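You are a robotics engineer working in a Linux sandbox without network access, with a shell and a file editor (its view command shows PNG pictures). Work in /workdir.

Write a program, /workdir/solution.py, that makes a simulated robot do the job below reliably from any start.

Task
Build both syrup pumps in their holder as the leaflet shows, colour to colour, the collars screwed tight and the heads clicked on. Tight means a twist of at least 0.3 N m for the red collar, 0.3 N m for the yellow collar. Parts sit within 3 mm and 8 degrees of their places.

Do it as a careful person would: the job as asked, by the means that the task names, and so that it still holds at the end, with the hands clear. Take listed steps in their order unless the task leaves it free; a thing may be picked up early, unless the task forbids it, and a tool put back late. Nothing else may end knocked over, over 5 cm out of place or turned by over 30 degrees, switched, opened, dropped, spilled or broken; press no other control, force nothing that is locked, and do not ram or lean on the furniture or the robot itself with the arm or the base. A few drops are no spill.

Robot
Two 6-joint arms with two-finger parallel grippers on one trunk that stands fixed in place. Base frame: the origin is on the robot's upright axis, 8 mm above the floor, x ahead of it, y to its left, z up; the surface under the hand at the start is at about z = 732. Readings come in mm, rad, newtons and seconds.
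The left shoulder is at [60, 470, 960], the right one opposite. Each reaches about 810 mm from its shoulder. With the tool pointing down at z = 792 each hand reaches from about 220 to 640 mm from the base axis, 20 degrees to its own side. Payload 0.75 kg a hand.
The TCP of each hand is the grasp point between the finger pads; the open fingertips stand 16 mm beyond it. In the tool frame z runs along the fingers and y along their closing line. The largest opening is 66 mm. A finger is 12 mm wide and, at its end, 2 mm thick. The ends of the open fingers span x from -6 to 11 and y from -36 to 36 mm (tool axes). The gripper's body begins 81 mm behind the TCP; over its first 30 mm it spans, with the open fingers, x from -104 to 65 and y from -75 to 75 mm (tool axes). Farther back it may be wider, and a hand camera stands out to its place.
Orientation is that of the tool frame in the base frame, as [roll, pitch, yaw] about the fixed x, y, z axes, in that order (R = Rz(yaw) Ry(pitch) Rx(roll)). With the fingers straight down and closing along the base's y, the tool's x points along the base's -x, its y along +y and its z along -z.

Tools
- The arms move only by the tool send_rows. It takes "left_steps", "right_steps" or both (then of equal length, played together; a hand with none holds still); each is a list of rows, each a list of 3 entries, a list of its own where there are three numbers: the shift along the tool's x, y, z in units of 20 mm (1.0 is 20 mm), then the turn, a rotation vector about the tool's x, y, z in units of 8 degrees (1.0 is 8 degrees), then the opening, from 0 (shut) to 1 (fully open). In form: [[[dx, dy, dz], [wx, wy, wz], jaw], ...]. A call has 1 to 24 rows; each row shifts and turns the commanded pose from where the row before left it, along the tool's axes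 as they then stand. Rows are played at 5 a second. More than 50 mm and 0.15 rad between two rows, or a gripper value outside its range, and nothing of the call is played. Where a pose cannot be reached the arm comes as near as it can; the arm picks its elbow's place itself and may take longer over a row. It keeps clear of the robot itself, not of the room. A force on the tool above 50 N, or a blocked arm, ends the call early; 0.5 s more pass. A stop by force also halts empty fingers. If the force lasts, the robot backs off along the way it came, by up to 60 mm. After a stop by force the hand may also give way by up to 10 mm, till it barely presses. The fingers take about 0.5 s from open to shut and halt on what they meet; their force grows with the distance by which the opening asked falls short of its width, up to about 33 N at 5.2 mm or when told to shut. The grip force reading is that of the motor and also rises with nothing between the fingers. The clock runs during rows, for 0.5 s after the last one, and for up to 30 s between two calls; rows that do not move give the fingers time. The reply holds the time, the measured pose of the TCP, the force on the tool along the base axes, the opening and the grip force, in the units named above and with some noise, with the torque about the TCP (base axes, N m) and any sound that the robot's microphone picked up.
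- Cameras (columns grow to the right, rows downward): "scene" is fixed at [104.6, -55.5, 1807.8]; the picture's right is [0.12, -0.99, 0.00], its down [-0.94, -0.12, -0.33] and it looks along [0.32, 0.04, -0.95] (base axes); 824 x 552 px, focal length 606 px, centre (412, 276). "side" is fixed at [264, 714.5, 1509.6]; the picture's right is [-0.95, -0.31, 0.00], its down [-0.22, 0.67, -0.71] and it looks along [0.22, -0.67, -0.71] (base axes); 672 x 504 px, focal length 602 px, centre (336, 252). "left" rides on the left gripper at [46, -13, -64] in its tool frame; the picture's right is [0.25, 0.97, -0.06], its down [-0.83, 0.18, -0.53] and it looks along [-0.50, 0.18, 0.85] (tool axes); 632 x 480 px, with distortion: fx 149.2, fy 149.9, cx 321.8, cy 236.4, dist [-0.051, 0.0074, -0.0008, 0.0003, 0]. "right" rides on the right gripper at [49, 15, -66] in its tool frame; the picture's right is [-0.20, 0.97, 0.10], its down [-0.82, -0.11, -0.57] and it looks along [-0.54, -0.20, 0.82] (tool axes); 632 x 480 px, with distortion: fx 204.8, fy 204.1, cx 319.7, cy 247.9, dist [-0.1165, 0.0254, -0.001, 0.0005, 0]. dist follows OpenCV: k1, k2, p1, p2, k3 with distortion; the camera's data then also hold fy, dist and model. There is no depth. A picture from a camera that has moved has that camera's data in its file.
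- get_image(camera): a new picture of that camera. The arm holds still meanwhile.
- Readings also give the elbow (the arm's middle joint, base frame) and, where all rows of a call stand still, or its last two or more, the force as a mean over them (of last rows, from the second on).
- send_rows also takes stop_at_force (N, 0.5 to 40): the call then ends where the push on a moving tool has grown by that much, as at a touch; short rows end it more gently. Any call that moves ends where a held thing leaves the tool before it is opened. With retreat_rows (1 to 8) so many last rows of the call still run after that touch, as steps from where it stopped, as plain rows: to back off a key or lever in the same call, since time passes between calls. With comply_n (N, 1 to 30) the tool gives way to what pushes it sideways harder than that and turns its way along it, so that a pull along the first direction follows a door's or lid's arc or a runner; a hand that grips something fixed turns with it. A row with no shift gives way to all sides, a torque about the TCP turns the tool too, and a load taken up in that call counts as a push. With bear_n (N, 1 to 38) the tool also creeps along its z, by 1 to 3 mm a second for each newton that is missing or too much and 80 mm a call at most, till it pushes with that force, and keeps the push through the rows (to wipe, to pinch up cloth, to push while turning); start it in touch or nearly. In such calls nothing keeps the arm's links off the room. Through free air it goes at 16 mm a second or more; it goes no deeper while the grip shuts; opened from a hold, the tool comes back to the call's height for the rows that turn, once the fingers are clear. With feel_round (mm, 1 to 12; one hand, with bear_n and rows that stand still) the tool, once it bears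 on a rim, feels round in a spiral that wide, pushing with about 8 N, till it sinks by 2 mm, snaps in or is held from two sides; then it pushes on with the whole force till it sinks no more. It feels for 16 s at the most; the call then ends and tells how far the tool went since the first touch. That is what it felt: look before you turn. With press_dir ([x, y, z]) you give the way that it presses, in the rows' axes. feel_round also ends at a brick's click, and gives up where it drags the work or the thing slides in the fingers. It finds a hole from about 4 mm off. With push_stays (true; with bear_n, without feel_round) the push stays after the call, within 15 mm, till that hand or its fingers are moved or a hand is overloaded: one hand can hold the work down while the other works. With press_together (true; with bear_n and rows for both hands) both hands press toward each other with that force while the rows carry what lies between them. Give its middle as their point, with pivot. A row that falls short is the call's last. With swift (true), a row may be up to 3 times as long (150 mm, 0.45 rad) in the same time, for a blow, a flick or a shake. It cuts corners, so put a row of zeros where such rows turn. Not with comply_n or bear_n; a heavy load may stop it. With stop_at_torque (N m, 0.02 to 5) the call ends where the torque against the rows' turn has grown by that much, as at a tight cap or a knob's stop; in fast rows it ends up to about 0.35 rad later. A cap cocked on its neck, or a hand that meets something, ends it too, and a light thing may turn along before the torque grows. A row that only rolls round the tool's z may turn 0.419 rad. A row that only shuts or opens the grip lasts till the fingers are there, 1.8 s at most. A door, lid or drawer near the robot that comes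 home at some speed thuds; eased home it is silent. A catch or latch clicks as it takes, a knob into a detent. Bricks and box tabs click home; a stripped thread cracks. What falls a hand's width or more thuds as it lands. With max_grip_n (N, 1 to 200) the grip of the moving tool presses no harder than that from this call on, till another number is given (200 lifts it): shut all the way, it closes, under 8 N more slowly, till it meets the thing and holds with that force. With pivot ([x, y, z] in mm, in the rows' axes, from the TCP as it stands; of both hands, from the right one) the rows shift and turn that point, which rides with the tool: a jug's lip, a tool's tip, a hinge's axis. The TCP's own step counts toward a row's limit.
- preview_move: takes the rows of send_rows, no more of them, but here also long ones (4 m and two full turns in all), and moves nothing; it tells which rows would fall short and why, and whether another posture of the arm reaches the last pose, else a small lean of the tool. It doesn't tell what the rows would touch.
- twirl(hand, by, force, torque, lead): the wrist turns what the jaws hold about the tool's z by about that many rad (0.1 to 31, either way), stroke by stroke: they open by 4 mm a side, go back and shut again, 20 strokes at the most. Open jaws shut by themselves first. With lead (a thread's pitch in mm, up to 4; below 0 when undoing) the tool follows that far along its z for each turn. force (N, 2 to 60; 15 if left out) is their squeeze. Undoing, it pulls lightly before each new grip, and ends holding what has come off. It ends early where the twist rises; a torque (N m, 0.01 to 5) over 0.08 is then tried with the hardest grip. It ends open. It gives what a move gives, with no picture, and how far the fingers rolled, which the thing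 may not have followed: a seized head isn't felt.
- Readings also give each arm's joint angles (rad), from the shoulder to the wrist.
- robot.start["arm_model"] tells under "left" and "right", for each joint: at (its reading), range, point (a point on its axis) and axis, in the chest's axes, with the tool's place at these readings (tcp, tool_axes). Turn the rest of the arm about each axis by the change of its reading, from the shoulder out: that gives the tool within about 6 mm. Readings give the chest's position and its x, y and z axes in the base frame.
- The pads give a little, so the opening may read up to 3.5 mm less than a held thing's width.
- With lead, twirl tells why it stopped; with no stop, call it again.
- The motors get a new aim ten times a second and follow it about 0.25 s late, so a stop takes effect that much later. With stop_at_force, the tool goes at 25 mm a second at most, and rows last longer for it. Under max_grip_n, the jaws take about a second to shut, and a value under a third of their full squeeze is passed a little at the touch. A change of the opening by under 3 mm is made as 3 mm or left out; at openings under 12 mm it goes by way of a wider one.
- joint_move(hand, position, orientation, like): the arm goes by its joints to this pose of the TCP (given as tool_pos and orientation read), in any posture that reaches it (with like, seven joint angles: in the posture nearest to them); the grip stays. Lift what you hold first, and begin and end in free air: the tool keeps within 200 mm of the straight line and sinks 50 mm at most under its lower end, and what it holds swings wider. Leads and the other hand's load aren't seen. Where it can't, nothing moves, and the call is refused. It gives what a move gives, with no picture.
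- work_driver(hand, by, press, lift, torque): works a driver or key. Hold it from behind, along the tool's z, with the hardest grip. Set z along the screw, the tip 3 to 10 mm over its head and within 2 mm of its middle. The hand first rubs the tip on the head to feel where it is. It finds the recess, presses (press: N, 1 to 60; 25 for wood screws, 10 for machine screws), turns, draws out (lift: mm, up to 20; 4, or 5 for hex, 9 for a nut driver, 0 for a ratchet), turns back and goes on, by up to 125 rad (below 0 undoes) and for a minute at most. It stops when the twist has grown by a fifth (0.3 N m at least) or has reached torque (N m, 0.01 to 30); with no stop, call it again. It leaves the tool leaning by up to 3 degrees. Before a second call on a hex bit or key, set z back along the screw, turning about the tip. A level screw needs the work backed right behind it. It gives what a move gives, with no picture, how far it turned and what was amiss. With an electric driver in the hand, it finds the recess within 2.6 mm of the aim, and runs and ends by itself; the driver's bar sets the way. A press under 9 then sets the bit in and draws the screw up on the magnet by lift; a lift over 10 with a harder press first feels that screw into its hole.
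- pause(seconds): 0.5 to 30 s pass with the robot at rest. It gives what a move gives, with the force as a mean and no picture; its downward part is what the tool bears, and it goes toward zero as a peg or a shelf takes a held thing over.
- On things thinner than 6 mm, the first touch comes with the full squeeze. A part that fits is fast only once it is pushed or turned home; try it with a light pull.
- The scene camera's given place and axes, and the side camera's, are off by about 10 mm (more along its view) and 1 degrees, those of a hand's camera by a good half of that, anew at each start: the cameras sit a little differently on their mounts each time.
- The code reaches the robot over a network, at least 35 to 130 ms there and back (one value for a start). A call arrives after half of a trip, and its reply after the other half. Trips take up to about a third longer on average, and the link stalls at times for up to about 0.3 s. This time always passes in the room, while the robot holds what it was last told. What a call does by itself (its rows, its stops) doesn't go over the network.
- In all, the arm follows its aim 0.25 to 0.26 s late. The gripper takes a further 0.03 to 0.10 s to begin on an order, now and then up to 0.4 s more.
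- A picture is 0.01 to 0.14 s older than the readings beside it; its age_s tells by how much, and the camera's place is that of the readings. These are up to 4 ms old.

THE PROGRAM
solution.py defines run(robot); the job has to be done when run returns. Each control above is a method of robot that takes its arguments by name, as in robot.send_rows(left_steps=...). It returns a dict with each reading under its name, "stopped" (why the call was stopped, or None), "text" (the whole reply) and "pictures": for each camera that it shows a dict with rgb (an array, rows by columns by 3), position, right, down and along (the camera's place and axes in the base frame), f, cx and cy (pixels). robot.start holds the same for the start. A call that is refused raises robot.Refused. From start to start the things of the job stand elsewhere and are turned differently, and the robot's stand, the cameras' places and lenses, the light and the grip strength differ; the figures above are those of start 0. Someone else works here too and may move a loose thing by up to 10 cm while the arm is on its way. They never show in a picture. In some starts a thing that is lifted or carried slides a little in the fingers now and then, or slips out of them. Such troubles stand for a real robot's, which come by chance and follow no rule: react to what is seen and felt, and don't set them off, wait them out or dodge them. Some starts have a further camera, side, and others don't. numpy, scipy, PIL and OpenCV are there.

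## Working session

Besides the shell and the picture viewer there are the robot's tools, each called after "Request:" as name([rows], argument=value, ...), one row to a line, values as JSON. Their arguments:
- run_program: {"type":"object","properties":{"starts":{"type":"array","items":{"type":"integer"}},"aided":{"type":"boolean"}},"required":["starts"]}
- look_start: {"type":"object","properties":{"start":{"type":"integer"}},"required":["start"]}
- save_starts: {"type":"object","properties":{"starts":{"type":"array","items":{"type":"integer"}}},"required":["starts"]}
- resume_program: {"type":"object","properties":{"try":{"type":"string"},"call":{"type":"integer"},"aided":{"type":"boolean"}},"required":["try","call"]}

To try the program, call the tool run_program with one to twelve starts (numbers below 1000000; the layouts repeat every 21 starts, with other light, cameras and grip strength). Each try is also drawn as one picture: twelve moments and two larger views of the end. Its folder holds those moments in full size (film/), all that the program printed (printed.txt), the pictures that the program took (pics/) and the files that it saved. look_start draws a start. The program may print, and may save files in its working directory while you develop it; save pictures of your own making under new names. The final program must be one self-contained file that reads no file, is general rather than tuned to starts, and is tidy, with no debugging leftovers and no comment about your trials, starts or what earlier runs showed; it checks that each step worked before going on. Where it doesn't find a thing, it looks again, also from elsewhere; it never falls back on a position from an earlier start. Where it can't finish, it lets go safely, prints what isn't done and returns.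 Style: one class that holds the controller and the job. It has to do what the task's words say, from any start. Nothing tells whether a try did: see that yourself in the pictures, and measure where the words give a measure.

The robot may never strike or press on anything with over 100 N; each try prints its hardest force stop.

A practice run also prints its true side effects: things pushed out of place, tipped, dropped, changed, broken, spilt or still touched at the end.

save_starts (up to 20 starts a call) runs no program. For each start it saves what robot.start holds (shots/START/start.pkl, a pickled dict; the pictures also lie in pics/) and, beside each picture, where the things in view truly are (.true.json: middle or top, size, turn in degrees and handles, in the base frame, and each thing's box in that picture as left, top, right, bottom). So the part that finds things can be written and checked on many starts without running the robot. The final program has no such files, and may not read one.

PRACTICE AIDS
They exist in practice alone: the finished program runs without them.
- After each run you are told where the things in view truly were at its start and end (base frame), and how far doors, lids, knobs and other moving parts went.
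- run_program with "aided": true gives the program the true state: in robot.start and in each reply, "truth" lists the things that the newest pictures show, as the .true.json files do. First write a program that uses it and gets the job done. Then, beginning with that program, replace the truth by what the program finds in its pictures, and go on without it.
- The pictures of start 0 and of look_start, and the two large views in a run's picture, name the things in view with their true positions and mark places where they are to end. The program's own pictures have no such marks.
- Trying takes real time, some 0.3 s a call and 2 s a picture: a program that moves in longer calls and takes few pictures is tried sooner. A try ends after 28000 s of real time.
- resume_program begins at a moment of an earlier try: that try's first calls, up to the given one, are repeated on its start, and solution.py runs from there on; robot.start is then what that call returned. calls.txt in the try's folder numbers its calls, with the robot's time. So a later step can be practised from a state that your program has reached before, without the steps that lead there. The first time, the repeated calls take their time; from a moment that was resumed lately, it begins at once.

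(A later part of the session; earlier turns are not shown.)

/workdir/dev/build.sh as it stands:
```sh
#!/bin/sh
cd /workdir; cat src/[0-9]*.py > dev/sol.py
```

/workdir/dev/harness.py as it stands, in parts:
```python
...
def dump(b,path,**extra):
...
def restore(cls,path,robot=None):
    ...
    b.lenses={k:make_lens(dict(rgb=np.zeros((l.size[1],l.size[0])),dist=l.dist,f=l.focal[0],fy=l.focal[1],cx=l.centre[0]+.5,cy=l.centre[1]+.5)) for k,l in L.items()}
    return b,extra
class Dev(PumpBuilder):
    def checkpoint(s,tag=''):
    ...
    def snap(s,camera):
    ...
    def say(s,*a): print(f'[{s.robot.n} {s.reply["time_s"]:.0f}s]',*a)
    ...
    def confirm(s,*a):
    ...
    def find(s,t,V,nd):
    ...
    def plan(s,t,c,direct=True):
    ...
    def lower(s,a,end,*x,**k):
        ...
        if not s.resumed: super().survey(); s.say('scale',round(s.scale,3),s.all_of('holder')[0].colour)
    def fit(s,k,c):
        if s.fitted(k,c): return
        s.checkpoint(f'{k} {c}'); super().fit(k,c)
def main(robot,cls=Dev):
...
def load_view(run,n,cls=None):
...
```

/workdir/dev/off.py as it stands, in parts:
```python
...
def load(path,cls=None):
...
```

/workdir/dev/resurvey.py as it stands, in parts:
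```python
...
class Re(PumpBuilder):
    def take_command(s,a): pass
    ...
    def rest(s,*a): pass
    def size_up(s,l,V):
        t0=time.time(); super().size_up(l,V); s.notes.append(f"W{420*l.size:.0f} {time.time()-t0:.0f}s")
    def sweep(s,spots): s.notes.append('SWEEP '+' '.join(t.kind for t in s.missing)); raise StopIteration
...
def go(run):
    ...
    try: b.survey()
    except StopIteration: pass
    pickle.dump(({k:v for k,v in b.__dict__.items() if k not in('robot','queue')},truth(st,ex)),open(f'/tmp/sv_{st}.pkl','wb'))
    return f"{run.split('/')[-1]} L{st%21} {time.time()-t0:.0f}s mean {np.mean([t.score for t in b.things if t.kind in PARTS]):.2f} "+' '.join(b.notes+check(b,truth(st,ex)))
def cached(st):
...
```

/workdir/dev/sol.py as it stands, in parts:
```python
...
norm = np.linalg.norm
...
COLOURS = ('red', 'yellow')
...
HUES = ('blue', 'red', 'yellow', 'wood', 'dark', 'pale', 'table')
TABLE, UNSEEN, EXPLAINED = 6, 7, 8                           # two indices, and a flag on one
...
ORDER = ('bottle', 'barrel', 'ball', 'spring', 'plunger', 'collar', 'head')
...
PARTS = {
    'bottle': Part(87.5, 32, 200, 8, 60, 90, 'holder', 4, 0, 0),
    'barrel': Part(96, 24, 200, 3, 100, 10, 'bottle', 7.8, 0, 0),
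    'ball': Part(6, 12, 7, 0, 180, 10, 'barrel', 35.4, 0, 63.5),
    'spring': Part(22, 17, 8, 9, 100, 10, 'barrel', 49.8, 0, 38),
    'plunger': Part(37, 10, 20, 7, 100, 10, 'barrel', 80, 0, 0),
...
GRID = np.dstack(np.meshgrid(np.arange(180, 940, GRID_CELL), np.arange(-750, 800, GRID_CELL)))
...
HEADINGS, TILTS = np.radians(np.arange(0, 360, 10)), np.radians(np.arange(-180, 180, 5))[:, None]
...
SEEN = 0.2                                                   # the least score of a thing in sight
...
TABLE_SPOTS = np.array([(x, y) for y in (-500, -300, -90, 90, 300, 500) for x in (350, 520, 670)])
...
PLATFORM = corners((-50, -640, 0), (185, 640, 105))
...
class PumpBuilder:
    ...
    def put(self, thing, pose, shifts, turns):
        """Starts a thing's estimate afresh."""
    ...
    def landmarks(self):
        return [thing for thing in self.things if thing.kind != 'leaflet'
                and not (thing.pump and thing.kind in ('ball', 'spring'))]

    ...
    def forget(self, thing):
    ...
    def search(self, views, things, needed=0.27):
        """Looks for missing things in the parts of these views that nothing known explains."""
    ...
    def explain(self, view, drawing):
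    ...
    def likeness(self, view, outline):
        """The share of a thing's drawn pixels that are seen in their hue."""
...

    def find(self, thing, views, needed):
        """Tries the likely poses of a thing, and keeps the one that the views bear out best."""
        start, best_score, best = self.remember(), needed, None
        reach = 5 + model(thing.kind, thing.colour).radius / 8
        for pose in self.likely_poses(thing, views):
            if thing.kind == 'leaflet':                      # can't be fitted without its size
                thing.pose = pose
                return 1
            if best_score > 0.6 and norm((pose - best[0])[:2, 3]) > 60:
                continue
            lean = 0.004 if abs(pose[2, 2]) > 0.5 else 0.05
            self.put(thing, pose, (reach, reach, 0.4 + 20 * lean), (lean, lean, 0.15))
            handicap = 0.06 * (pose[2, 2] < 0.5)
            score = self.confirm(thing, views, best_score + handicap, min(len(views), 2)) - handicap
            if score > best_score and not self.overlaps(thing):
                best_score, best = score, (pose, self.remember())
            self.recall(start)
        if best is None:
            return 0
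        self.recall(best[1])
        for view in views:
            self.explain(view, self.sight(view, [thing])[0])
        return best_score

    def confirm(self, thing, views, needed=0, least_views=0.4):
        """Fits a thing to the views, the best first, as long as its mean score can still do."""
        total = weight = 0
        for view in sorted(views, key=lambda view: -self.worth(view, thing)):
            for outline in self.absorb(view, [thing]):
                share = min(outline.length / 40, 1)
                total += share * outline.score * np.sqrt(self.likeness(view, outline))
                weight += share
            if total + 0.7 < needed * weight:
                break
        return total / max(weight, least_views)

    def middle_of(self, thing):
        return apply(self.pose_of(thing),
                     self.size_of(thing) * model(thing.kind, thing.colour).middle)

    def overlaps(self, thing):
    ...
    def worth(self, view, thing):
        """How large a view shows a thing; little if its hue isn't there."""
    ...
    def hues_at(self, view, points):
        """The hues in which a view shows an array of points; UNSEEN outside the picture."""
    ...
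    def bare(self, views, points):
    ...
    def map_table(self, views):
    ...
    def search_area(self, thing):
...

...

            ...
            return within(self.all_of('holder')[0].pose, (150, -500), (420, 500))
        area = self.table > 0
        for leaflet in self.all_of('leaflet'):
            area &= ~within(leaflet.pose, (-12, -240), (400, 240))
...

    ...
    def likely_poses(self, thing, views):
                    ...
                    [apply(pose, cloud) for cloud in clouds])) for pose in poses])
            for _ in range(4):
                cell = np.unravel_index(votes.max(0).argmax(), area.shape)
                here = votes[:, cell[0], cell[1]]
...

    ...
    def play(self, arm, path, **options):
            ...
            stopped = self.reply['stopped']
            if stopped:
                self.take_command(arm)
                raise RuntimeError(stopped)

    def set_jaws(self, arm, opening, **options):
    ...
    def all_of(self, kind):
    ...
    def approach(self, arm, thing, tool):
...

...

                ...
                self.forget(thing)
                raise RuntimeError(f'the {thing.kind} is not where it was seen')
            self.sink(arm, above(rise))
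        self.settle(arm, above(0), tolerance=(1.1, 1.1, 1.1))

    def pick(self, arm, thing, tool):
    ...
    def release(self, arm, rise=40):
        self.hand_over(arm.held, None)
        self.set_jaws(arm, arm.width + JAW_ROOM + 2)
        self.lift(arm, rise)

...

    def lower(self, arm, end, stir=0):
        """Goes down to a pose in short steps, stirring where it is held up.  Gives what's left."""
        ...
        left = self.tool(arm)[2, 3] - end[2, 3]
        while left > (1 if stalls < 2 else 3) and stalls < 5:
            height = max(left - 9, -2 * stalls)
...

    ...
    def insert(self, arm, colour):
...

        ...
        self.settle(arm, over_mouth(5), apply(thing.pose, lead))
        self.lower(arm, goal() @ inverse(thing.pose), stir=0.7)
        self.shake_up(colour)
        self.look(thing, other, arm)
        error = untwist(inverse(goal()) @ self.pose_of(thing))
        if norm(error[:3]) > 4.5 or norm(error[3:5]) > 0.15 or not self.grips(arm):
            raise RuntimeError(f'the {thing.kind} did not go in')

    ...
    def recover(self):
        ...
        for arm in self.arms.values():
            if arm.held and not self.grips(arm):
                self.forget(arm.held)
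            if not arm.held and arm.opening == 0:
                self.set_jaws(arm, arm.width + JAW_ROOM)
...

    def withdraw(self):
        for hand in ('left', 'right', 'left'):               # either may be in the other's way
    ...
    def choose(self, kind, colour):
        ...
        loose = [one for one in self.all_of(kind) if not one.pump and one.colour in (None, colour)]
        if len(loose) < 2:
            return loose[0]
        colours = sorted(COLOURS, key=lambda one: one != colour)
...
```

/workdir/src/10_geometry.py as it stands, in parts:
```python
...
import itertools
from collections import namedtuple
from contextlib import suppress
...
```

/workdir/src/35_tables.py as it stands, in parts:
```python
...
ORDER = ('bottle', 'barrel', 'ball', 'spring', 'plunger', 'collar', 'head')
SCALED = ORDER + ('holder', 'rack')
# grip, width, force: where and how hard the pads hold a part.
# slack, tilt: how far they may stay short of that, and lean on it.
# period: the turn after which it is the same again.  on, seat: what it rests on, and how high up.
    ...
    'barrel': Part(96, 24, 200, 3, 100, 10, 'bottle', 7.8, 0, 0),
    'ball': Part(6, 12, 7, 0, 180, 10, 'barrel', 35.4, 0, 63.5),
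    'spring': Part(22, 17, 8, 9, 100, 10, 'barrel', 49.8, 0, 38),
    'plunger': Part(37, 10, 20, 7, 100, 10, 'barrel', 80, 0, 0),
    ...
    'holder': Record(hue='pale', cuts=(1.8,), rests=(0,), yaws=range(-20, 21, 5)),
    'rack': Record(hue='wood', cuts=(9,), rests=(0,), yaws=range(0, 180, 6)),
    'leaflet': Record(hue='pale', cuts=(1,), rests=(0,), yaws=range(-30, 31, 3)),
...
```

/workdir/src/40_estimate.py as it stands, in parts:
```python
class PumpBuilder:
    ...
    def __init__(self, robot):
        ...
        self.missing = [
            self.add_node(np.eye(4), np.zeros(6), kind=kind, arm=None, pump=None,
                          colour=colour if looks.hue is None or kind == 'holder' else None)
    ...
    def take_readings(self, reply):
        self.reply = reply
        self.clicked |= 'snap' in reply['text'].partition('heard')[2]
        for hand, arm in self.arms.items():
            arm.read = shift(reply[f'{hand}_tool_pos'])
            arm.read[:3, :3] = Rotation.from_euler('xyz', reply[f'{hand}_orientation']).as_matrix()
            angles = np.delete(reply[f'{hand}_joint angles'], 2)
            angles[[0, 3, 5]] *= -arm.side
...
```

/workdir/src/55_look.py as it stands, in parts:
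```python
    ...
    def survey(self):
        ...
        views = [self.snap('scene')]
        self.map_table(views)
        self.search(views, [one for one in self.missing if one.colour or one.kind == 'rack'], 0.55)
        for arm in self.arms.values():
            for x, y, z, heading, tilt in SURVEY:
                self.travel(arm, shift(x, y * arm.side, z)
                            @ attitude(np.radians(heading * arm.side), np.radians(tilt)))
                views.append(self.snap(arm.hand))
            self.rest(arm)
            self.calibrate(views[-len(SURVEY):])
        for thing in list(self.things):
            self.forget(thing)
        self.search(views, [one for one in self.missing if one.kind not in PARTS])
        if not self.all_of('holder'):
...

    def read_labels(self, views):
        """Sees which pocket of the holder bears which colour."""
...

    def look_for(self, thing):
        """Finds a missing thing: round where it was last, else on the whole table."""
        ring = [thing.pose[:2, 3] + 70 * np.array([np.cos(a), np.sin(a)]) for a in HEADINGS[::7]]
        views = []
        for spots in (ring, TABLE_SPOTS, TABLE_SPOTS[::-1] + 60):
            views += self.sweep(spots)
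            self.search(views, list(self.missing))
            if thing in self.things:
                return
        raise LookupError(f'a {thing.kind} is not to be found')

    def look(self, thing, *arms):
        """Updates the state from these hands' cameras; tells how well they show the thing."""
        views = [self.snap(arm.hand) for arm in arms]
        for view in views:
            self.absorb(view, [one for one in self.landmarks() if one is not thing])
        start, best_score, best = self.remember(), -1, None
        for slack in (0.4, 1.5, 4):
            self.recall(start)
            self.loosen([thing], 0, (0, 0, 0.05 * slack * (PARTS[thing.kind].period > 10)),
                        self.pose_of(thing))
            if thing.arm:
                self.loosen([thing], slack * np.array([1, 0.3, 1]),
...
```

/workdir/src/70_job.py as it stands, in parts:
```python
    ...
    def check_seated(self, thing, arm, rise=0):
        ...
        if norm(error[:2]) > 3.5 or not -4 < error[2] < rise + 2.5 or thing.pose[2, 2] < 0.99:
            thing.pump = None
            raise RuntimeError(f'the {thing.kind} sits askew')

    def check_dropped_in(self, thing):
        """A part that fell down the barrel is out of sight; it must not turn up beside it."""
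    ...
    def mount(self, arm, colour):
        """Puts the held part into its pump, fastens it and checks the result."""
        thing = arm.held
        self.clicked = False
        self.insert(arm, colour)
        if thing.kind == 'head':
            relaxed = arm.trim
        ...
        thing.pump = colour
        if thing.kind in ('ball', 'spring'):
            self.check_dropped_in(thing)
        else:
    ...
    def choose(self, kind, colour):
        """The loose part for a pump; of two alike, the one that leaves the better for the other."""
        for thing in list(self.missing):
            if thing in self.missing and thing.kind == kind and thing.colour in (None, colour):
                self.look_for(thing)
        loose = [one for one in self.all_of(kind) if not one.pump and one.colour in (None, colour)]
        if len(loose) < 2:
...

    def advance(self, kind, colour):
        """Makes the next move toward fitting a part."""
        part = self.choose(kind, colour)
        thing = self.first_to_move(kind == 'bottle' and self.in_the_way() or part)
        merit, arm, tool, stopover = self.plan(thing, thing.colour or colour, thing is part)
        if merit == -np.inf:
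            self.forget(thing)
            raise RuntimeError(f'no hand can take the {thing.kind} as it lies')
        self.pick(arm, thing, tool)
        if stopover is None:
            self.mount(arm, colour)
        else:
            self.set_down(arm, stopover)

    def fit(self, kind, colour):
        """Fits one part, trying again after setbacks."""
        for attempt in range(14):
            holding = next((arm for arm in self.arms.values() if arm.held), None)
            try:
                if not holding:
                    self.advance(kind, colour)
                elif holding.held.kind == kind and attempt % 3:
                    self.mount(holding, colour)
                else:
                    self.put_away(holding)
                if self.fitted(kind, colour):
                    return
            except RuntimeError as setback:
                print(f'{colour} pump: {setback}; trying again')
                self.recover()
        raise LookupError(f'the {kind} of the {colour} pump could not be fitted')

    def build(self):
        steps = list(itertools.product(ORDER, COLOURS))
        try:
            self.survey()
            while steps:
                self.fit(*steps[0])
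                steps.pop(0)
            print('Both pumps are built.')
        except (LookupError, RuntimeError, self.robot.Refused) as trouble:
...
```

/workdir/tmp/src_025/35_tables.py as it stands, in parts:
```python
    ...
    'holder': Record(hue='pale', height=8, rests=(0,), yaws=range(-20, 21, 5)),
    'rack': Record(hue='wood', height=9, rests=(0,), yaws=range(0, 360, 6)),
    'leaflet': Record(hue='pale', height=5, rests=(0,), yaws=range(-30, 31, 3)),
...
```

```bash
cd /workdir && cat > tmp/u9.py <<'E'
import sys; sys.path.insert(0,'/workdir/dev')
from relook import *
def go(run):
    run='/workdir/runs/'+run; out=[]
    for n in sorted(int(f[:-4]) for f in os.listdir(run+'/v') if f.endswith('pkl')):
        if n<40 or n>720: continue
        b,v=load_view(run,n)
        for o in b.absorb(v,b.landmarks()):
            t=o.thing
            if t.kind in PARTS and not t.pump and not t.arm: out.append((n,v.camera,t.slot.start,t.kind,o.length,o.score,b.likeness(v,o),o.zoom))
    return out
runs=['025_start1','026_start0','026_start3','026_start8']
with Pool(2) as p: R=p.map(go,runs)
pickle.dump(dict(zip(runs,R)),open('/tmp/doubt.pkl','wb'))
E
OPENBLAS_NUM_THREADS=1 timeout 570 python tmp/u9.py; cat > tmp/u10.py <<'E'
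import pickle,numpy as np
D=pickle.load(open('/tmp/doubt.pkl','rb'))
for run,R in D.items():
    print(run)
    for key in sorted({r[2:4] for r in R}):
        s=''.join('.' if r[5]>.2 else ('x' if r[6]<.25 else 'o') for r in R if r[2:4]==key and r[4]>30)
        if 'x' in s: print('  ',key[1].ljust(8),s)
E
python tmp/u10.py
```

```text
025_start1
   collar   .......................x..
026_start0
   collar   .........x.x.x.x.x......................................................
   head     ......xxx.x.x.x........................................
   barrel   ...........x.oo......o...
   plunger  .....x............
026_start3
026_start8
```

```bash
cd /workdir && grep -h "STOP\|heard" runs/*/log.txt | sed 's/^ *\[[0-9]*\] //; s/[0-9.]\+/N/g' | sort | uniq -c | sort -rn | head; cat dev/stub.py
```

```text
     10 STOP stopped in row N (right hand): the force on the tool passed its limit at N N (the readings are from after the stop); the commanded pose is now the measured one
      6 heard: snap
      2 STOP stopped in row N (left hand): the held thing left the tool; the commanded pose is now the measured one
      1 STOP stopped in row N (right hand): the held thing left the tool; the commanded pose is now the measured one
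import sys
sys.path.insert(0,'/workdir/dev')
from harness import main
def run(robot):
    main(robot)
```

```bash
cd /workdir && cat > tmp/e1.py <<'E'
import sys; sys.path.insert(0,'/workdir/dev')
from sub import sub, swap
sub("'barrel', 35.4, 0, 63.5)","'barrel', 35.4, 0, 65.5)")
sub("'barrel', 49.8, 0, 38)","'barrel', 49.8, 0, 39)")
sub("yaws=range(0, 180, 6))","yaws=range(0, 360, 6))")
sub('''SCALED = ORDER + ('holder', 'rack')
''','''SCALED = ORDER + ('holder', 'rack')
DROPPED_IN = ('ball', 'spring')                              # these fall down the barrel
''')
sub("kind=kind, arm=None, pump=None,","kind=kind, arm=None, pump=None, doubt=0,")
sub("thing.pump and thing.kind in ('ball', 'spring'))]","thing.pump and thing.kind in DROPPED_IN)]")
sub('''        thing.pump = None
        self.things.remove(thing)''','''        thing.pump, thing.doubt = None, 0
        self.things.remove(thing)''')
sub('''        self.clicked = False
        self.scale''','''        self.clicked = False
        self.knocks = 0
        self.scale''')
sub('''            if stopped:
                self.take_command(arm)
''','''            if stopped:
                self.knocks += 'held thing' not in stopped
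                self.take_command(arm)
''')
swap('find','''    def find(self, thing, views, needed):
        """Tries the likely poses of a thing, and keeps the one that the views bear out best."""
        start, best_score, best = self.remember(), needed, None
        reach = 5 + model(thing.kind, thing.colour).radius / 8
        for pose in self.likely_poses(thing, views) + self.open_seats(thing):
            if thing.kind == 'leaflet':
                self.size_up(thing, pose, views)
                return 1
            if best_score > 0.6 and norm((pose - best[0])[:2, 3]) > 60:
                continue
            lean = 0.1 if abs(pose[2, 2]) < 0.5 else 0.03 if pose[2, 3] > 60 else 0.004
            self.put(thing, pose, (reach, reach, 0.4 + 20 * lean), (lean, lean, 0.15))
            handicap = 0.06 * (pose[2, 2] < 0.5) + 0.15 * (pose[2, 3] > 60)
            score = self.confirm(thing, views, best_score + handicap, min(len(views), 2)) - handicap
            if score > best_score and not self.overlaps(thing):
                best_score, best = score, (pose, self.remember())
            self.recall(start)
        if best is None:
            return 0
        self.recall(best[1])
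        if thing.kind == 'rack':
            self.tell_ends(thing, views)
        for view in views:
            self.explain(view, self.sight(view, [thing])[0])
        return best_score

    def open_seats(self, thing):
        """The poses in which a part may have fallen onto a pump."""
        return [self.drop_off(kind, colour)[0] @ turn(2, yaw) for kind, colour in self.steps()[:2]
                if kind == thing.kind and kind not in ('bottle', *DROPPED_IN)
                for yaw in HEADINGS[:PARTS[kind].period // 10:2]]

    def tell_ends(self, rack, views):
        """A rack's ends look much alike; the ball is on its front one."""
        spots = self.scale * corners((83, -2, 23), (87, 2, 27))[None]
        self.put(rack, max(rack.pose @ turn(2, [0, np.pi]), key=lambda pose: sum(
            np.sum(self.hues_at(view, apply(pose, spots)) % EXPLAINED == HUES.index('blue'))
            for view in views)), (5, 5, 0.5), (0.004, 0.004, 0.03))
        self.confirm(rack, views)

    def size_up(self, leaflet, pose, views):
        """The leaflet has a size of its own: its foot is where the views show no table."""
        spots = np.dstack(np.mgrid[-40:40:2, -300:300:2, :1][..., 0])
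        patches = cv2.connectedComponents(np.uint8(~self.bare(views, apply(pose, spots))))[1]
        foot = (patches == patches[-1, 150]) & (patches > 0)
        span = spots[-1, foot[-8:].all(0), 1]
        if 170 < len(span) < 250:
            leaflet.size = 2 * len(span) / 425
            pose = pose @ shift(40 - 2 * np.median(foot[:, 70:230].sum(0)), span.mean(), 0)
        self.put(leaflet, pose, (3, 3, 0), (0, 0.01, 0.02))
        start = self.remember()
        self.confirm(leaflet, views[::2])
        pose = leaflet.pose
        self.recall(start)
        leaflet.pose = pose
        self.search(views, [])
''')
s=open('/workdir/src/55_look.py').read()
a=s.index("        self.search(views, [one for one in self.missing if one.kind not in PARTS])"); b=s.index("    def read_labels")
s=s[:a]+'''        self.map_table(views)
        self.search(views, list(self.missing))
        if not self.all_of('holder'):
            views += self.sweep(TABLE_SPOTS)
            self.search(views, list(self.missing))
        if not self.all_of('holder'):
            raise LookupError('the holder is not to be seen')
        self.read_labels(views)

'''+s[b:]
open('/workdir/src/55_look.py','w').write(s)
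swap('look_for','''    def look_for(self, thing):
        """Looks for a missing thing: round where it was last, then anew on the whole table."""
        last = thing.pose[:2, 3]
        views = self.sweep(last + 70 * turn(2, HEADINGS[::7])[:, :2, 0])
        self.search(views, list(self.missing))
        for spots in (TABLE_SPOTS, TABLE_SPOTS[::-1] + 60):
            if thing in self.missing:
                views += self.sweep(spots)
                for one in self.loose_parts() + self.all_of('rack'):
                    self.forget(one)
                self.search(views, list(self.missing))
        kind, colour = self.steps()[0]
        if thing in self.things:
            return
        if thing.kind != kind or kind not in DROPPED_IN or norm(last - self.mouth(colour)[:2]) > 20:
            raise LookupError(f'a {thing.kind} is not to be found')
        self.count_in(thing, colour)

    def doubted(self):
        """Loose things that the cameras have failed to show where they were."""
        return [thing for thing in self.loose_parts() + self.all_of('rack') if thing.doubt > 1]
''')
sub('''            self.absorb(view, [one for one in self.landmarks() if one is not thing])
''','''            for outline in self.absorb(view, [one for one in self.landmarks() if one is not thing]):
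                if outline.length > 30:
                    gone = outline.score < SEEN and self.likeness(view, outline) < 0.25
                    outline.thing.doubt = outline.thing.doubt + 1 if gone else 0
''')
sub('''                raise RuntimeError(f'the {thing.kind} is not where it was seen')
''','''                raise RuntimeError(f'the {thing.kind} is not where it was seen')
            if any(norm((one.pose - tool)[:2, 3]) < 220 for one in self.doubted()) and not thing.pump:
                raise RuntimeError(f'a thing near the {thing.kind} has been moved')
''')
sub('''    def lower(self, arm, end, stir=0):''','''    def lower(self, arm, end, stir=0, near=1):''')
sub("while left > (1 if stalls < 2 else 3) and stalls < 5:","while left > (near if stalls < 2 else near + 2) and stalls < 5:")
sub('''        self.lower(arm, goal() @ inverse(thing.pose), stir=0.7)
''','''        near = 4 if thing.kind in DROPPED_IN else 1          # the fingers must stay off the rim
        self.lower(arm, goal() @ inverse(thing.pose), 0.7, near)
''')
sub('''        if norm(error[:3]) > 4.5 or norm(error[3:5]) > 0.15 or not self.grips(arm):
            raise RuntimeError(f'the {thing.kind} did not go in')''','''        if not self.clicked and (norm(error[:2]) > 4 or abs(error[2]) > near + 3.5
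                                 or norm(error[3:5]) > 0.15 or not self.grips(arm)):
            raise RuntimeError(f'the {thing.kind} did not go in')''')
sub('''            if arm.held and not self.grips(arm):
                self.forget(arm.held)
''','''            if arm.held and self.clicked:
                arm.held.pump = arm.held.colour
                self.release(arm)
            if arm.held and not self.grips(arm):
                self.forget(arm.held)
''')
sub('''        self.hand_over(arm.held, None)
        self.set_jaws''','''        self.hand_over(arm.held, None)
        self.clicked = False
        self.set_jaws''')
sub('''        self.clicked |= 'snap' in reply['text'].partition('heard')[2]
        for hand, arm in self.arms.items():
''','''        for hand, arm in self.arms.items():
            if arm.held and arm.held.kind == 'head':
                self.clicked |= 'snap' in reply['text'].partition('heard')[2]
''')
swap('check_dropped_in','''    def count_in(self, thing, colour):
        self.missing.remove(thing)
        self.things.append(thing)
        self.put(thing, self.seat(thing.kind, colour), 0, 0)
        thing.pump = colour

    def check_dropped_in(self, thing, arm):
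        """A part that fell down the barrel is out of sight; it must not turn up beside it."""
        colour = thing.pump
        self.forget(thing)
        self.search([self.snap(camera) for camera in self.lenses], [thing], 0.5)
        if thing in self.things:
            raise RuntimeError(f'the {thing.kind} fell beside its barrel')
        self.count_in(thing, colour)
        self.check_seated(self.fitted('barrel', colour), arm)
''')
sub('''        thing = arm.held
        self.clicked = False
        self.insert''','''        thing = arm.held
        self.insert''')
sub('''        if thing.kind in ('ball', 'spring'):
            self.check_dropped_in(thing)''','''        if thing.kind in DROPPED_IN:
            self.check_dropped_in(thing, arm)''')
sub('''        for thing in list(self.missing):
            if thing in self.missing and thing.kind == kind and thing.colour in (None, colour):
                self.look_for(thing)
''','')
s=open('/workdir/src/70_job.py').read()
a=s.index("    def advance"); b=s.index("def run(robot)")
s=s[:a]+'''    def advance(self, kind, colour):
        """Makes the next move toward fitting a part."""
        for thing in self.doubted():
            self.forget(thing)
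        for thing in list(self.missing):
            if thing in self.missing and thing.kind != 'leaflet':
                self.look_for(thing)
        thing = self.first_to_move(self.in_the_way() or self.choose(kind, colour))
        merit, arm, tool, stopover = self.plan(
            thing, thing.colour or colour, (thing.kind, thing.colour or colour) == (kind, colour))
        if merit == -np.inf:
            self.forget(thing)
            raise RuntimeError(f'no hand can take the {thing.kind} as it lies')
        self.pick(arm, thing, tool)
        if stopover is None:
            self.mount(arm, colour)
        else:
            self.set_down(arm, stopover)

    def steps(self):
        """What is left to fit, in the leaflet's order."""
        return [step for step in itertools.product(ORDER, COLOURS) if not self.fitted(*step)]

    def attempt(self, kind, colour, number):
        """One try at a step.  A part that is still held after two setbacks is gripped anew."""
        holding = next((arm for arm in self.arms.values() if arm.held), None)
        try:
            if not holding:
                self.advance(kind, colour)
            elif number % 3 and (holding.held.kind, holding.held.colour or colour) == (kind, colour):
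                self.mount(holding, colour)
            else:
                self.put_away(holding)
        except RuntimeError as setback:
            print(f'{colour} {kind}: {setback}; trying again')
            with suppress(RuntimeError):
                self.recover()

    def build(self):
        tries = Counter()
        try:
            self.survey()
            while self.steps():
                step = self.steps()[0]
                tries[step] += 1
                if tries[step] > 14 or self.knocks > 3:
                    raise LookupError('too many setbacks')
                self.attempt(*step, tries[step])
            print('Both pumps are built.')
        except (LookupError, RuntimeError, self.robot.Refused) as trouble:
            print(f'Stopped: {trouble}. Not done:',
                  ', '.join(f'{colour} {kind}' for kind, colour in self.steps()))
        for finish in (self.recover, self.empty_hands, self.withdraw):
            with suppress(RuntimeError, self.robot.Refused):
                finish()


'''+s[b:]
open('/workdir/src/70_job.py','w').write(s)
sub("from collections import namedtuple","from collections import Counter, namedtuple")
sub('''    def withdraw(self):''','''    def empty_hands(self):
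        for arm in self.arms.values():
            if arm.held:
                self.put_away(arm)

    def withdraw(self):''')
s=open('/workdir/dev/harness.py').read()
s=s.replace('''    def fit(s,k,c):
        if s.fitted(k,c): return
        s.checkpoint(f'{k} {c}'); super().fit(k,c)''','''    def attempt(s,k,c,n):
        s.checkpoint(f'{k} {c} {n}'); super().attempt(k,c,n)
    def look_for(s,t):
        s.say('!! look_for',t.kind,t.pose[:3,3].round()); super().look_for(t)''')
s=s.replace("    return b,extra\n","    for t in b.things+b.missing: vars(t).setdefault('doubt',0)\n    vars(b).setdefault('knocks',0)\n    return b,extra\n")
open('/workdir/dev/harness.py','w').write(s)
s=open('/workdir/dev/resurvey.py').read()
s=s.replace("def size_up(s,l,V)","def size_up(s,l,p,V)").replace("size_up(l,V)","size_up(l,p,V)").replace("    except StopIteration: pass\n","    except StopIteration: pass\n    if b.missing: b.notes.append('MISSING '+' '.join(t.kind for t in b.missing))\n")
open('/workdir/dev/resurvey.py','w').write(s)
E
python tmp/e1.py; sh dev/build.sh; OPENBLAS_NUM_THREADS=1 timeout 570 python dev/resurvey.py '026*' 
```

```text
026_start0 L0 31s mean 0.73 W435 2s
026_start13 L13 32s mean 0.77 W427 2s MISSING plunger
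026_start14 L14 28s mean 0.77 W387 2s
026_start3 L3 30s mean 0.82 W439 2s WRONG ball0.80[585. 148.][  16. -313.   -1.]
026_start6 L6 35s mean 0.72 W419 2s barrel0.43 spring0.34
026_start8 L8 32s mean 0.75 W387 2s
```

```bash
cd /workdir && cat > tmp/u11.py <<'E'
import sys; sys.path.insert(0,'/workdir/dev')
from resurvey import *
b,T=cached(13); t=b.missing[0]; P=b.likely_poses(t,b.V); b.things.append(t); S=b.remember()
for p in P[:5]:
  for pitch in (95,84):
    for lean in (.05,.1):
        q=shift(apply(p,b.scale*model('plunger').middle)*[1,1,0])@turn(2,np.arctan2(p[1,2],p[0,2]))@b.resting(t,pitch)
        b.put(t,q,(8,8,.4+20*lean),(lean,lean,.15)); sc=b.confirm(t,b.V,0,2); print(q[:3,2].round(1),pitch,lean,round(sc,2),b.middle_of(t).round(),t.pose[:3,2].round(2),end=' | '); best=max(globals().get('best',(0,)),(sc,id(t.pose),t.pose)); b.recall(S)
    print()
t.pose=best[2]; b.put(t,t.pose,1,.01)
for v in sorted(b.V,key=lambda v:-b.worth(v,t)):
    for o in b.absorb(v,[t]): print(f'{o.length:.0f}:{o.score:.2f}/{b.likeness(v,o):.2f}',end=' ')
E
OPENBLAS_NUM_THREADS=1 python tmp/u11.py
```

```text
[ 0.2 -1.  -0.1] 95 0.05 0.08 [190.  99.   7.] [ 0.1  -0.99 -0.1 ] | [ 0.2 -1.  -0.1] 95 0.1 0.12 [189.  99.   6.] [ 0.1  -0.99 -0.09] | 
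[ 0.2 -1.   0.1] 84 0.05 0.17 [191.  98.   9.] [ 0.15 -0.99  0.05] | [ 0.2 -1.   0.1] 84 0.1 0.14 [190.  99.   7.] [ 0.14 -0.99  0.  ] | 
[ 0.2  1.  -0.1] 95 0.05 0.19 [190.  61.   7.] [ 0.08  0.99 -0.09] | [ 0.2  1.  -0.1] 95 0.1 0.19 [190.  61.   6.] [ 0.09  0.99 -0.07] | 
[0.2 1.  0.1] 84 0.05 0.13 [191.  61.  10.] [0.13 0.99 0.08] | [0.2 1.  0.1] 84 0.1 0.17 [190.  61.   8.] [0.11 0.99 0.02] | 
[ 0.2  1.  -0.1] 95 0.05 0.15 [190.  97.   6.] [ 0.08  0.99 -0.11] | [ 0.2  1.  -0.1] 95 0.1 0.16 [190.  98.   5.] [ 0.08  0.99 -0.09] | 
[0.2 1.  0.1] 84 0.05 0.11 [191. 103.   9.] [0.14 0.99 0.05] | [0.2 1.  0.1] 84 0.1 0.1 [190. 103.   7.] [0.13 0.99 0.02] | 
[ 0.2  1.  -0.1] 95 0.05 0.43 [521. 120.  10.] [ 0.05  1.   -0.  ] | [ 0.2  1.  -0.1] 95 0.1 0.45 [521. 120.  11.] [0.02 1.   0.04] | 
[0.2 1.  0.1] 84 0.05 0.49 [521. 119.  11.] [0.   1.   0.09] | [0.2 1.  0.1] 84 0.1 0.49 [521. 119.  11.] [0.   1.   0.09] | 
[ 0.2  1.  -0.1] 95 0.05 0.1 [190. 116.   7.] [ 0.1   0.99 -0.09] | [ 0.2  1.  -0.1] 95 0.1 0.11 [189. 117.   6.] [ 0.11  0.99 -0.08] | 
[0.2 1.  0.1] 84 0.05 0.03 [170. 127.  11.] [-0.02  0.99  0.11] | [0.2 1.  0.1] 84 0.1 0.03 [170. 127.  12.] [-0.03  0.99  0.12] | 
23:0.82/0.71 170:0.77/0.50 128:0.75/0.49 67:0.93/0.64 57:0.90/0.58 81:0.54/0.37 83:0.68/0.47 99:0.64/0.31 70:0.13/0.44 55:0.78/0.68 104:0.77/0.51 14:0.67/0.45 
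```

```bash
cd /workdir && cat > tmp/e1.py <<'E'
import sys; sys.path.insert(0,'/workdir/dev')
from sub import sub, swap
sub("        area = self.table > 0\n","        area = (self.table > 0) & (GRID[..., 0] > PLATFORM[-1, 0] + 22)\n")
sub('''            for _ in range(4):
                cell =''','''            for _ in range(6):
                cell =''')
sub("pump=None, doubt=0,","pump=None, doubt=0, sought=0,")
sub("thing.pump, thing.doubt = None, 0","thing.pump, thing.doubt, thing.sought = None, 0, 0")
swap('look_for','''    def look_for(self, thing):
        """Looks for a missing thing: round where it was last, then anew on the whole table."""
        last, views = thing.pose[:2, 3], []
        thing.sought += 1
        if last.any():
            views += self.sweep(last + 70 * turn(2, HEADINGS[::7])[:, :2, 0])
            self.search(views, list(self.missing))
        for spots in (TABLE_SPOTS, TABLE_SPOTS[::-1] + 60):
            if thing in self.missing:
                views += self.sweep(spots + 30 * (1 - thing.sought))
                for one in self.loose_parts() + self.all_of('rack'):
                    self.forget(one)
                self.search(views, list(self.missing))
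        kind, colour = self.steps()[0]
        if (thing in self.missing and thing.kind == kind and kind in DROPPED_IN
                and norm(last - self.mouth(colour)[:2]) < 20):
            self.count_in(thing, colour)                     # it slipped out over its barrel
''')
sub('''            if thing in self.missing and thing.kind != 'leaflet':
                self.look_for(thing)''','''            if thing in self.missing and thing.sought < 1 + (thing.kind == kind):
                self.look_for(thing)''')
sub('''        if len(loose) < 2:
''','''        if not loose:
            raise LookupError(f'a {kind} is not to be found')
        if len(loose) < 2:
''')
s=open('/workdir/dev/harness.py').read()
s=s.replace("vars(t).setdefault('doubt',0)","vars(t).setdefault('doubt',0); vars(t).setdefault('sought',0)")
open('/workdir/dev/harness.py','w').write(s)
E
python tmp/e1.py; sh dev/build.sh; OPENBLAS_NUM_THREADS=1 timeout 570 python dev/resurvey.py '026*13' '026*6'; python -m pyflakes dev/sol.py 2>&1 | head
```

```text
026_start13 L13 33s mean 0.73 W427 2s WRONG plunger0.29[525. 118.][-4. -0.  5.]
026_start6 L6 33s mean 0.72 W419 2s barrel0.43 spring0.34
python3.13: No module named pyflakes
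```

```bash
cd /workdir && cat > tmp/e1.py <<'E'
import sys; sys.path.insert(0,'/workdir/dev')
from sub import sub, swap
sub('''            lean = 0.1 if abs(pose[2, 2]) < 0.5 else 0.03 if pose[2, 3] > 60 else 0.004
            self.put(thing, pose, (reach, reach, 0.4 + 20 * lean), (lean, lean, 0.15))
            handicap = 0.06 * (pose[2, 2] < 0.5) + 0.15 * (pose[2, 3] > 60)
            score = self.confirm(thing, views, best_score + handicap, min(len(views), 2)) - handicap
''','''            handicap = 0.06 * (pose[2, 2] < 0.5) + 0.15 * (pose[2, 3] > 60)
            score = self.try_pose(thing, pose, views, best_score + handicap) - handicap
''')
sub('''        reach = 5 + model(thing.kind, thing.colour).radius / 8
''','')
sub('''    def open_seats(self''','''    def try_pose(self, thing, pose, views, needed):
        """Fits a thing from a rough pose.  One that lies may lean on another, so it gets two goes."""
        start, reach = self.remember(), 5 + model(thing.kind, thing.colour).radius / 8
        lean = 0.1 if abs(pose[2, 2]) < 0.5 else 0.03 if pose[2, 3] > 60 else 0.004
        self.put(thing, pose, (reach, reach, 0.4 + 20 * lean), (lean, lean, 0.15))
        score = self.confirm(thing, views, needed - lean, min(len(views), 2))
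        if lean > 0.01 and score > needed - 0.15:
            pose = thing.pose
            self.recall(start)
            self.put(thing, pose, (3, 3, 2), 0.06)
            score = self.confirm(thing, views, needed, min(len(views), 2))
        return score

    def open_seats(self''')
sub('''            else:
                self.loosen([thing], slack * np.array([1, 1, 1 if thing.pump else 0.1]),
                            slack * np.array([0.005, 0.005, 0.02]))
''','''            elif abs(thing.pose[2, 2]) < 0.9:
                self.loosen([thing], slack * np.array([1, 1, 0.5]), 0.02 * slack)
            else:
                self.loosen([thing], slack * np.array([1, 1, 1 if thing.pump else 0.1]),
                            slack * np.array([0.005, 0.005, 0.02]))
''')
E
python tmp/e1.py; sh dev/build.sh; OPENBLAS_NUM_THREADS=1 timeout 570 python dev/resurvey.py '026*13' '026*6' '026*14' '007*48'
```

```text
026_start13 L13 36s mean 0.74 W427 2s plunger0.38
026_start6 L6 38s mean 0.72 W419 2s barrel0.43 spring0.39
026_start14 L14 36s mean 0.77 W387 2s
007_start48 L6 35s mean 0.74 W421 2s
```

Request:
run_program(starts=[27,34,35,36,23,28], aided=true)

```text
start 27: the program ran to its end; ended at 1225 s after 860 calls; force stops 0; side effects: none; picture: runs/028_start27/film.png
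truly, at the start (base frame, mm): strawberry bottle middle [374.0, 405.0, 778.0], turned 115.0 degrees; pump barrel middle [563.0, 201.0, 780.0], turned -81.0 degrees; valve ball middle [454.0, 229.0, 757.0], turned -98.0 degrees; pump spring middle [510.0, 184.0, 748.0], turned -106.0 degrees; pump plunger middle [285.0, 71.0, 758.0], turned -78.0 degrees; mango bottle middle [421.0, -404.0, 778.0], turned -47.0 degrees; pump barrel middle [348.0, -125.0, 780.0], turned 107.0 degrees; valve ball middle [613.0, -89.0, 757.0], turned -98.0 degrees; pump spring middle [481.0, -91.0, 742.0], turned 8.0 degrees; pump plunger middle [472.0, -274.0, 758.0], turned 142.0 degrees; red collar middle [416.0, -30.0, 747.0], turned -176.0 degrees; red pump head middle [236.0, 118.0, 744.0], turned 123.0 degrees; yellow collar middle [344.0, 27.0, 747.0], turned -54.0 degrees; yellow pump head middle [602.0, 13.0, 744.0], turned 22.0 degrees; drying rack middle [465.0, 308.0, 750.0], turned -98.0 degrees; drying rack middle [601.0, -168.0, 750.0], turned -98.0 degrees
truly, at the end (base frame, mm): strawberry bottle middle [468.0, 82.0, 782.0], turned 94.0 degrees; pump barrel middle [468.0, 82.0, 791.0], turned -93.0 degrees; pump spring middle [468.0, 83.0, 806.0], turned -125.0 degrees; pump plunger middle [468.0, 82.0, 844.0], turned -60.0 degrees; mango bottle middle [476.0, -11.0, 782.0], turned -86.0 degrees; pump barrel middle [476.0, -11.0, 791.0], turned 76.0 degrees; pump spring middle [476.0, -10.0, 806.0], turned 165.0 degrees; pump plunger middle [477.0, -10.0, 844.0], turned 130.0 degrees; red collar middle [468.0, 82.0, 827.0], turned -2.0 degrees; red pump head middle [456.0, 81.0, 869.0], turned -85.0 degrees; yellow collar middle [476.0, -11.0, 827.0], turned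 157.0 degrees; yellow pump head middle [464.0, -11.0, 869.0], turned -85.0 degrees; drying rack middle [465.0, 308.0, 750.0], turned -98.0 degrees

start 34: the program ran to its end; ended at 748 s after 346 calls; force stops 0; side effects: none; picture: runs/028_start34/film.png
truly, at the start (base frame, mm): strawberry bottle middle [613.0, -72.0, 786.0], turned -76.0 degrees; pump barrel middle [702.0, 307.0, 788.0], turned -67.0 degrees; valve ball middle [517.0, 177.0, 763.0], turned -97.0 degrees; pump spring middle [348.0, 299.0, 753.0], turned -42.0 degrees; pump plunger middle [528.0, 119.0, 749.0], turned -179.0 degrees; mango bottle middle [652.0, 457.0, 786.0], turned 59.0 degrees; pump barrel middle [495.0, -64.0, 792.0], turned -16.0 degrees; valve ball middle [587.0, -247.0, 763.0], turned -96.0 degrees; pump spring middle [451.0, -366.0, 753.0], turned 168.0 degrees; pump plunger middle [459.0, -320.0, 764.0], turned 83.0 degrees; red collar middle [387.0, -66.0, 752.0], turned -46.0 degrees; red pump head middle [402.0, -221.0, 749.0], turned 24.0 degrees; yellow collar middle [341.0, -189.0, 752.0], turned 4.0 degrees; yellow pump head middle [351.0, 70.0, 749.0], turned 162.0 degrees; drying rack middle [579.0, -335.0, 755.0], turned -96.0 degrees; drying rack middle [528.0, 265.0, 755.0], turned -97.0 degrees
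truly, at the end (base frame, mm): strawberry bottle middle [501.0, 39.0, 790.0], turned -95.0 degrees; pump barrel middle [773.0, 282.0, 750.0], turned -102.0 degrees; valve ball middle [517.0, 177.0, 763.0], turned -97.0 degrees; pump spring middle [348.0, 299.0, 753.0], turned -42.0 degrees; pump plunger middle [528.0, 119.0, 749.0], turned -179.0 degrees; mango bottle middle [493.0, -65.0, 790.0], turned -4.0 degrees; pump barrel middle [297.0, -23.0, 788.0], turned 4.0 degrees; valve ball middle [587.0, -247.0, 763.0], turned -96.0 degrees; pump spring middle [451.0, -366.0, 753.0], turned 168.0 degrees; pump plunger middle [459.0, -320.0, 764.0], turned 83.0 degrees; red collar middle [387.0, -66.0, 752.0], turned -46.0 degrees; red pump head middle [402.0, -221.0, 749.0], turned 24.0 degrees; yellow collar middle [341.0, -189.0, 752.0], turned 4.0 degrees; yellow pump head middle [351.0, 70.0, 749.0], turned 162.0 degrees; drying rack middle [579.0, -335.0, 755.0], turned -96.0 degrees

start 35: the program ran to its end; ended at 893 s after 424 calls; force stops 0; side effects: none; picture: runs/028_start35/film.png
truly, at the start (base frame, mm): strawberry bottle middle [362.0, 250.0, 780.0], turned 176.0 degrees; pump barrel middle [361.0, 182.0, 782.0], turned -57.0 degrees; pump spring middle [582.0, 133.0, 750.0], turned 131.0 degrees; pump plunger middle [488.0, 490.0, 760.0], turned -170.0 degrees; mango bottle middle [693.0, -286.0, 780.0], turned 162.0 degrees; pump barrel middle [597.0, -42.0, 782.0], turned -113.0 degrees; valve ball middle [417.0, -24.0, 760.0], turned -53.0 degrees; pump spring middle [571.0, 94.0, 744.0], turned -86.0 degrees; pump plunger middle [420.0, 1.0, 770.0], turned 69.0 degrees; red collar middle [435.0, 258.0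, 749.0], turned 43.0 degrees; red pump head middle [332.0, 95.0, 746.0], turned 136.0 degrees; yellow collar middle [505.0, -308.0, 749.0], turned -146.0 degrees; yellow pump head middle [517.0, 588.0, 746.0], turned 144.0 degrees; drying rack middle [465.0, -87.0, 752.0], turned -53.0 degrees; drying rack middle [579.0, 299.0, 752.0], turned -86.0 degrees
truly, at the end (base frame, mm): strawberry bottle middle [507.0, 157.0, 784.0], turned -175.0 degrees; pump barrel middle [507.0, 156.0, 793.0], turned -55.0 degrees; valve ball middle [585.0, 220.0, 760.0], turned -86.0 degrees; pump spring middle [582.0, 133.0, 750.0], turned 131.0 degrees; pump plunger middle [488.0, 490.0, 760.0], turned -170.0 degrees; mango bottle middle [514.0, 63.0, 784.0], turned -177.0 degrees; pump barrel middle [660.0, -52.0, 747.0], turned -107.0 degrees; valve ball middle [417.0, -24.0, 760.0], turned -53.0 degrees; pump spring middle [571.0, 94.0, 744.0], turned -86.0 degrees; pump plunger middle [420.0, 1.0, 770.0], turned 69.0 degrees; red collar middle [435.0, 258.0, 749.0], turned 43.0 degrees; red pump head middle [332.0, 95.0, 746.0], turned 136.0 degrees; yellow collar middle [505.0, -308.0, 749.0], turned -146.0 degrees; yellow pump head middle [517.0, 588.0, 746.0], turned 144.0 degrees

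start 36: the program ran to its end; ended at 1151 s after 833 calls; force stops 0; side effects: none; picture: runs/028_start36/film.png
truly, at the start (base frame, mm): strawberry bottle middle [381.0, 45.0, 797.0], turned -9.0 degrees; pump barrel middle [341.0, 228.0, 799.0], turned 53.0 degrees; valve ball middle [524.0, 221.0, 773.0], turned -112.0 degrees; pump spring middle [484.0, 361.0, 762.0], turned -146.0 degrees; pump plunger middle [474.0, 264.0, 774.0], turned 116.0 degrees; mango bottle middle [432.0, -441.0, 797.0], turned -42.0 degrees; pump barrel middle [636.0, -408.0, 809.0], turned 62.0 degrees; valve ball middle [531.0, -236.0, 773.0], turned -64.0 degrees; pump spring middle [502.0, -141.0, 755.0], turned 9.0 degrees; pump plunger middle [331.0, -335.0, 774.0], turned -49.0 degrees; red collar middle [641.0, 149.0, 761.0], turned -99.0 degrees; red pump head middle [618.0, 58.0, 758.0], turned -62.0 degrees; yellow collar middle [587.0, -112.0, 761.0], turned -159.0 degrees; yellow pump head middle [412.0, -292.0, 758.0], turned -26.0 degrees; drying rack middle [558.0, 305.0, 764.0], turned -112.0 degrees; drying rack middle [572.0, -318.0, 764.0], turned -64.0 degrees
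truly, at the end (base frame, mm): strawberry bottle middle [497.0, 54.0, 801.0], turned -4.0 degrees; pump barrel middle [497.0, 55.0, 811.0], turned 11.0 degrees; valve ball middle [497.0, 55.0, 803.0], turned -127.0 degrees; pump spring middle [498.0, 55.0, 829.0], turned -138.0 degrees; pump plunger middle [497.0, 54.0, 873.0], turned 119.0 degrees; mango bottle middle [490.0, -53.0, 801.0], turned -4.0 degrees; pump barrel middle [490.0, -53.0, 812.0], turned 98.0 degrees; pump spring middle [489.0, -52.0, 829.0], turned -86.0 degrees; pump plunger middle [489.0, -53.0, 873.0], turned -89.0 degrees; red collar middle [497.0, 54.0, 853.0], turned -170.0 degrees; red pump head middle [482.0, 55.0, 901.0], turned -94.0 degrees; yellow collar middle [490.0, -53.0, 853.0], turned 122.0 degrees; yellow pump head middle [475.0, -52.0, 902.0], turned -94.0 degrees; drying rack middle [558.0, 305.0, 764.0], turned -112.0 degrees

start 23: the program ran to its end; ended at 1088 s after 779 calls; force stops 0; side effects: none; picture: runs/028_start23/film.png
truly, at the start (base frame, mm): strawberry bottle middle [628.0, 373.0, 779.0], turned -38.0 degrees; pump barrel middle [503.0, 412.0, 781.0], turned 11.0 degrees; valve ball middle [508.0, 133.0, 757.0], turned -78.0 degrees; pump spring middle [695.0, 183.0, 746.0], turned 70.0 degrees; pump plunger middle [348.0, 352.0, 758.0], turned -30.0 degrees; mango bottle middle [316.0, -262.0, 779.0], turned -70.0 degrees; pump barrel middle [572.0, -288.0, 791.0], turned 84.0 degrees; valve ball middle [609.0, -232.0, 757.0], turned -113.0 degrees; pump spring middle [578.0, -146.0, 746.0], turned 29.0 degrees; pump plunger middle [631.0, -150.0, 758.0], turned -130.0 degrees; red collar middle [287.0, 203.0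, 745.0], turned -140.0 degrees; red pump head middle [580.0, -29.0, 742.0], turned 150.0 degrees; yellow collar middle [374.0, 17.0, 745.0], turned 37.0 degrees; yellow pump head middle [444.0, -164.0, 742.0], turned 50.0 degrees; drying rack middle [490.0, 217.0, 748.0], turned -78.0 degrees
truly, at the end (base frame, mm): strawberry bottle middle [498.0, 27.0, 783.0], turned -87.0 degrees; pump barrel middle [498.0, 26.0, 793.0], turned -48.0 degrees; valve ball middle [498.0, 26.0, 785.0], turned -113.0 degrees; pump spring middle [498.0, 26.0, 809.0], turned 21.0 degrees; pump plunger middle [498.0, 26.0, 851.0], turned -111.0 degrees; mango bottle middle [506.0, -74.0, 783.0], turned -86.0 degrees; pump barrel middle [506.0, -74.0, 793.0], turned 112.0 degrees; valve ball middle [506.0, -74.0, 785.0], turned -43.0 degrees; pump spring middle [505.0, -74.0, 809.0], turned 41.0 degrees; pump plunger middle [506.0, -74.0, 851.0], turned -117.0 degrees; red collar middle [498.0, 27.0, 832.0], turned -24.0 degrees; red pump head middle [484.0, 25.0, 877.0], turned -86.0 degrees; yellow collar middle [506.0, -74.0, 832.0], turned 68.0 degrees; yellow pump head middle [492.0, -75.0, 877.0], turned -86.0 degrees; drying rack middle [575.0, -311.0, 748.0], turned -113.0 degrees

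start 28: the program ran to its end; ended at 1157 s after 814 calls; force stops 0; side effects: none; picture: runs/028_start28/film.png
truly, at the start (base frame, mm): strawberry bottle middle [324.0, 260.0, 784.0], turned -90.0 degrees; pump barrel middle [663.0, 456.0, 786.0], turned 86.0 degrees; valve ball middle [509.0, 282.0, 764.0], turned -67.0 degrees; pump spring middle [576.0, 131.0, 754.0], turned -10.0 degrees; pump plunger middle [288.0, 502.0, 764.0], turned 24.0 degrees; mango bottle middle [453.0, -130.0, 784.0], turned 47.0 degrees; pump barrel middle [372.0, 86.0, 786.0], turned -161.0 degrees; pump spring middle [563.0, -304.0, 754.0], turned -175.0 degrees; pump plunger middle [482.0, 32.0, 768.0], turned 99.0 degrees; red collar middle [361.0, 365.0, 753.0], turned -70.0 degrees; red pump head middle [363.0, 187.0, 750.0], turned 0.0 degrees; yellow collar middle [362.0, -317.0, 753.0], turned -115.0 degrees; yellow pump head middle [329.0, 13.0, 750.0], turned 116.0 degrees; drying rack middle [588.0, -172.0, 756.0], turned -78.0 degrees; drying rack middle [477.0, 356.0, 756.0], turned -67.0 degrees
truly, at the end (base frame, mm): strawberry bottle middle [484.0, 124.0, 788.0], turned -85.0 degrees; pump barrel middle [493.0, 31.0, 797.0], turned 26.0 degrees; valve ball middle [484.0, 125.0, 790.0], turned -82.0 degrees; pump spring middle [484.0, 124.0, 812.0], turned 29.0 degrees; pump plunger middle [493.0, 31.0, 851.0], turned 67.0 degrees; mango bottle middle [493.0, 30.0, 788.0], turned 5.0 degrees; pump barrel middle [484.0, 125.0, 797.0], turned -152.0 degrees; pump spring middle [493.0, 32.0, 812.0], turned 159.0 degrees; pump plunger middle [484.0, 124.0, 851.0], turned 90.0 degrees; red collar middle [484.0, 124.0, 834.0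], turned -14.0 degrees; red pump head middle [471.0, 124.0, 876.0], turned -85.0 degrees; yellow collar middle [493.0, 30.0, 834.0], turned 85.0 degrees; yellow pump head middle [480.0, 30.0, 876.0], turned -85.0 degrees; drying rack middle [477.0, 356.0, 756.0], turned -67.0 degrees
```

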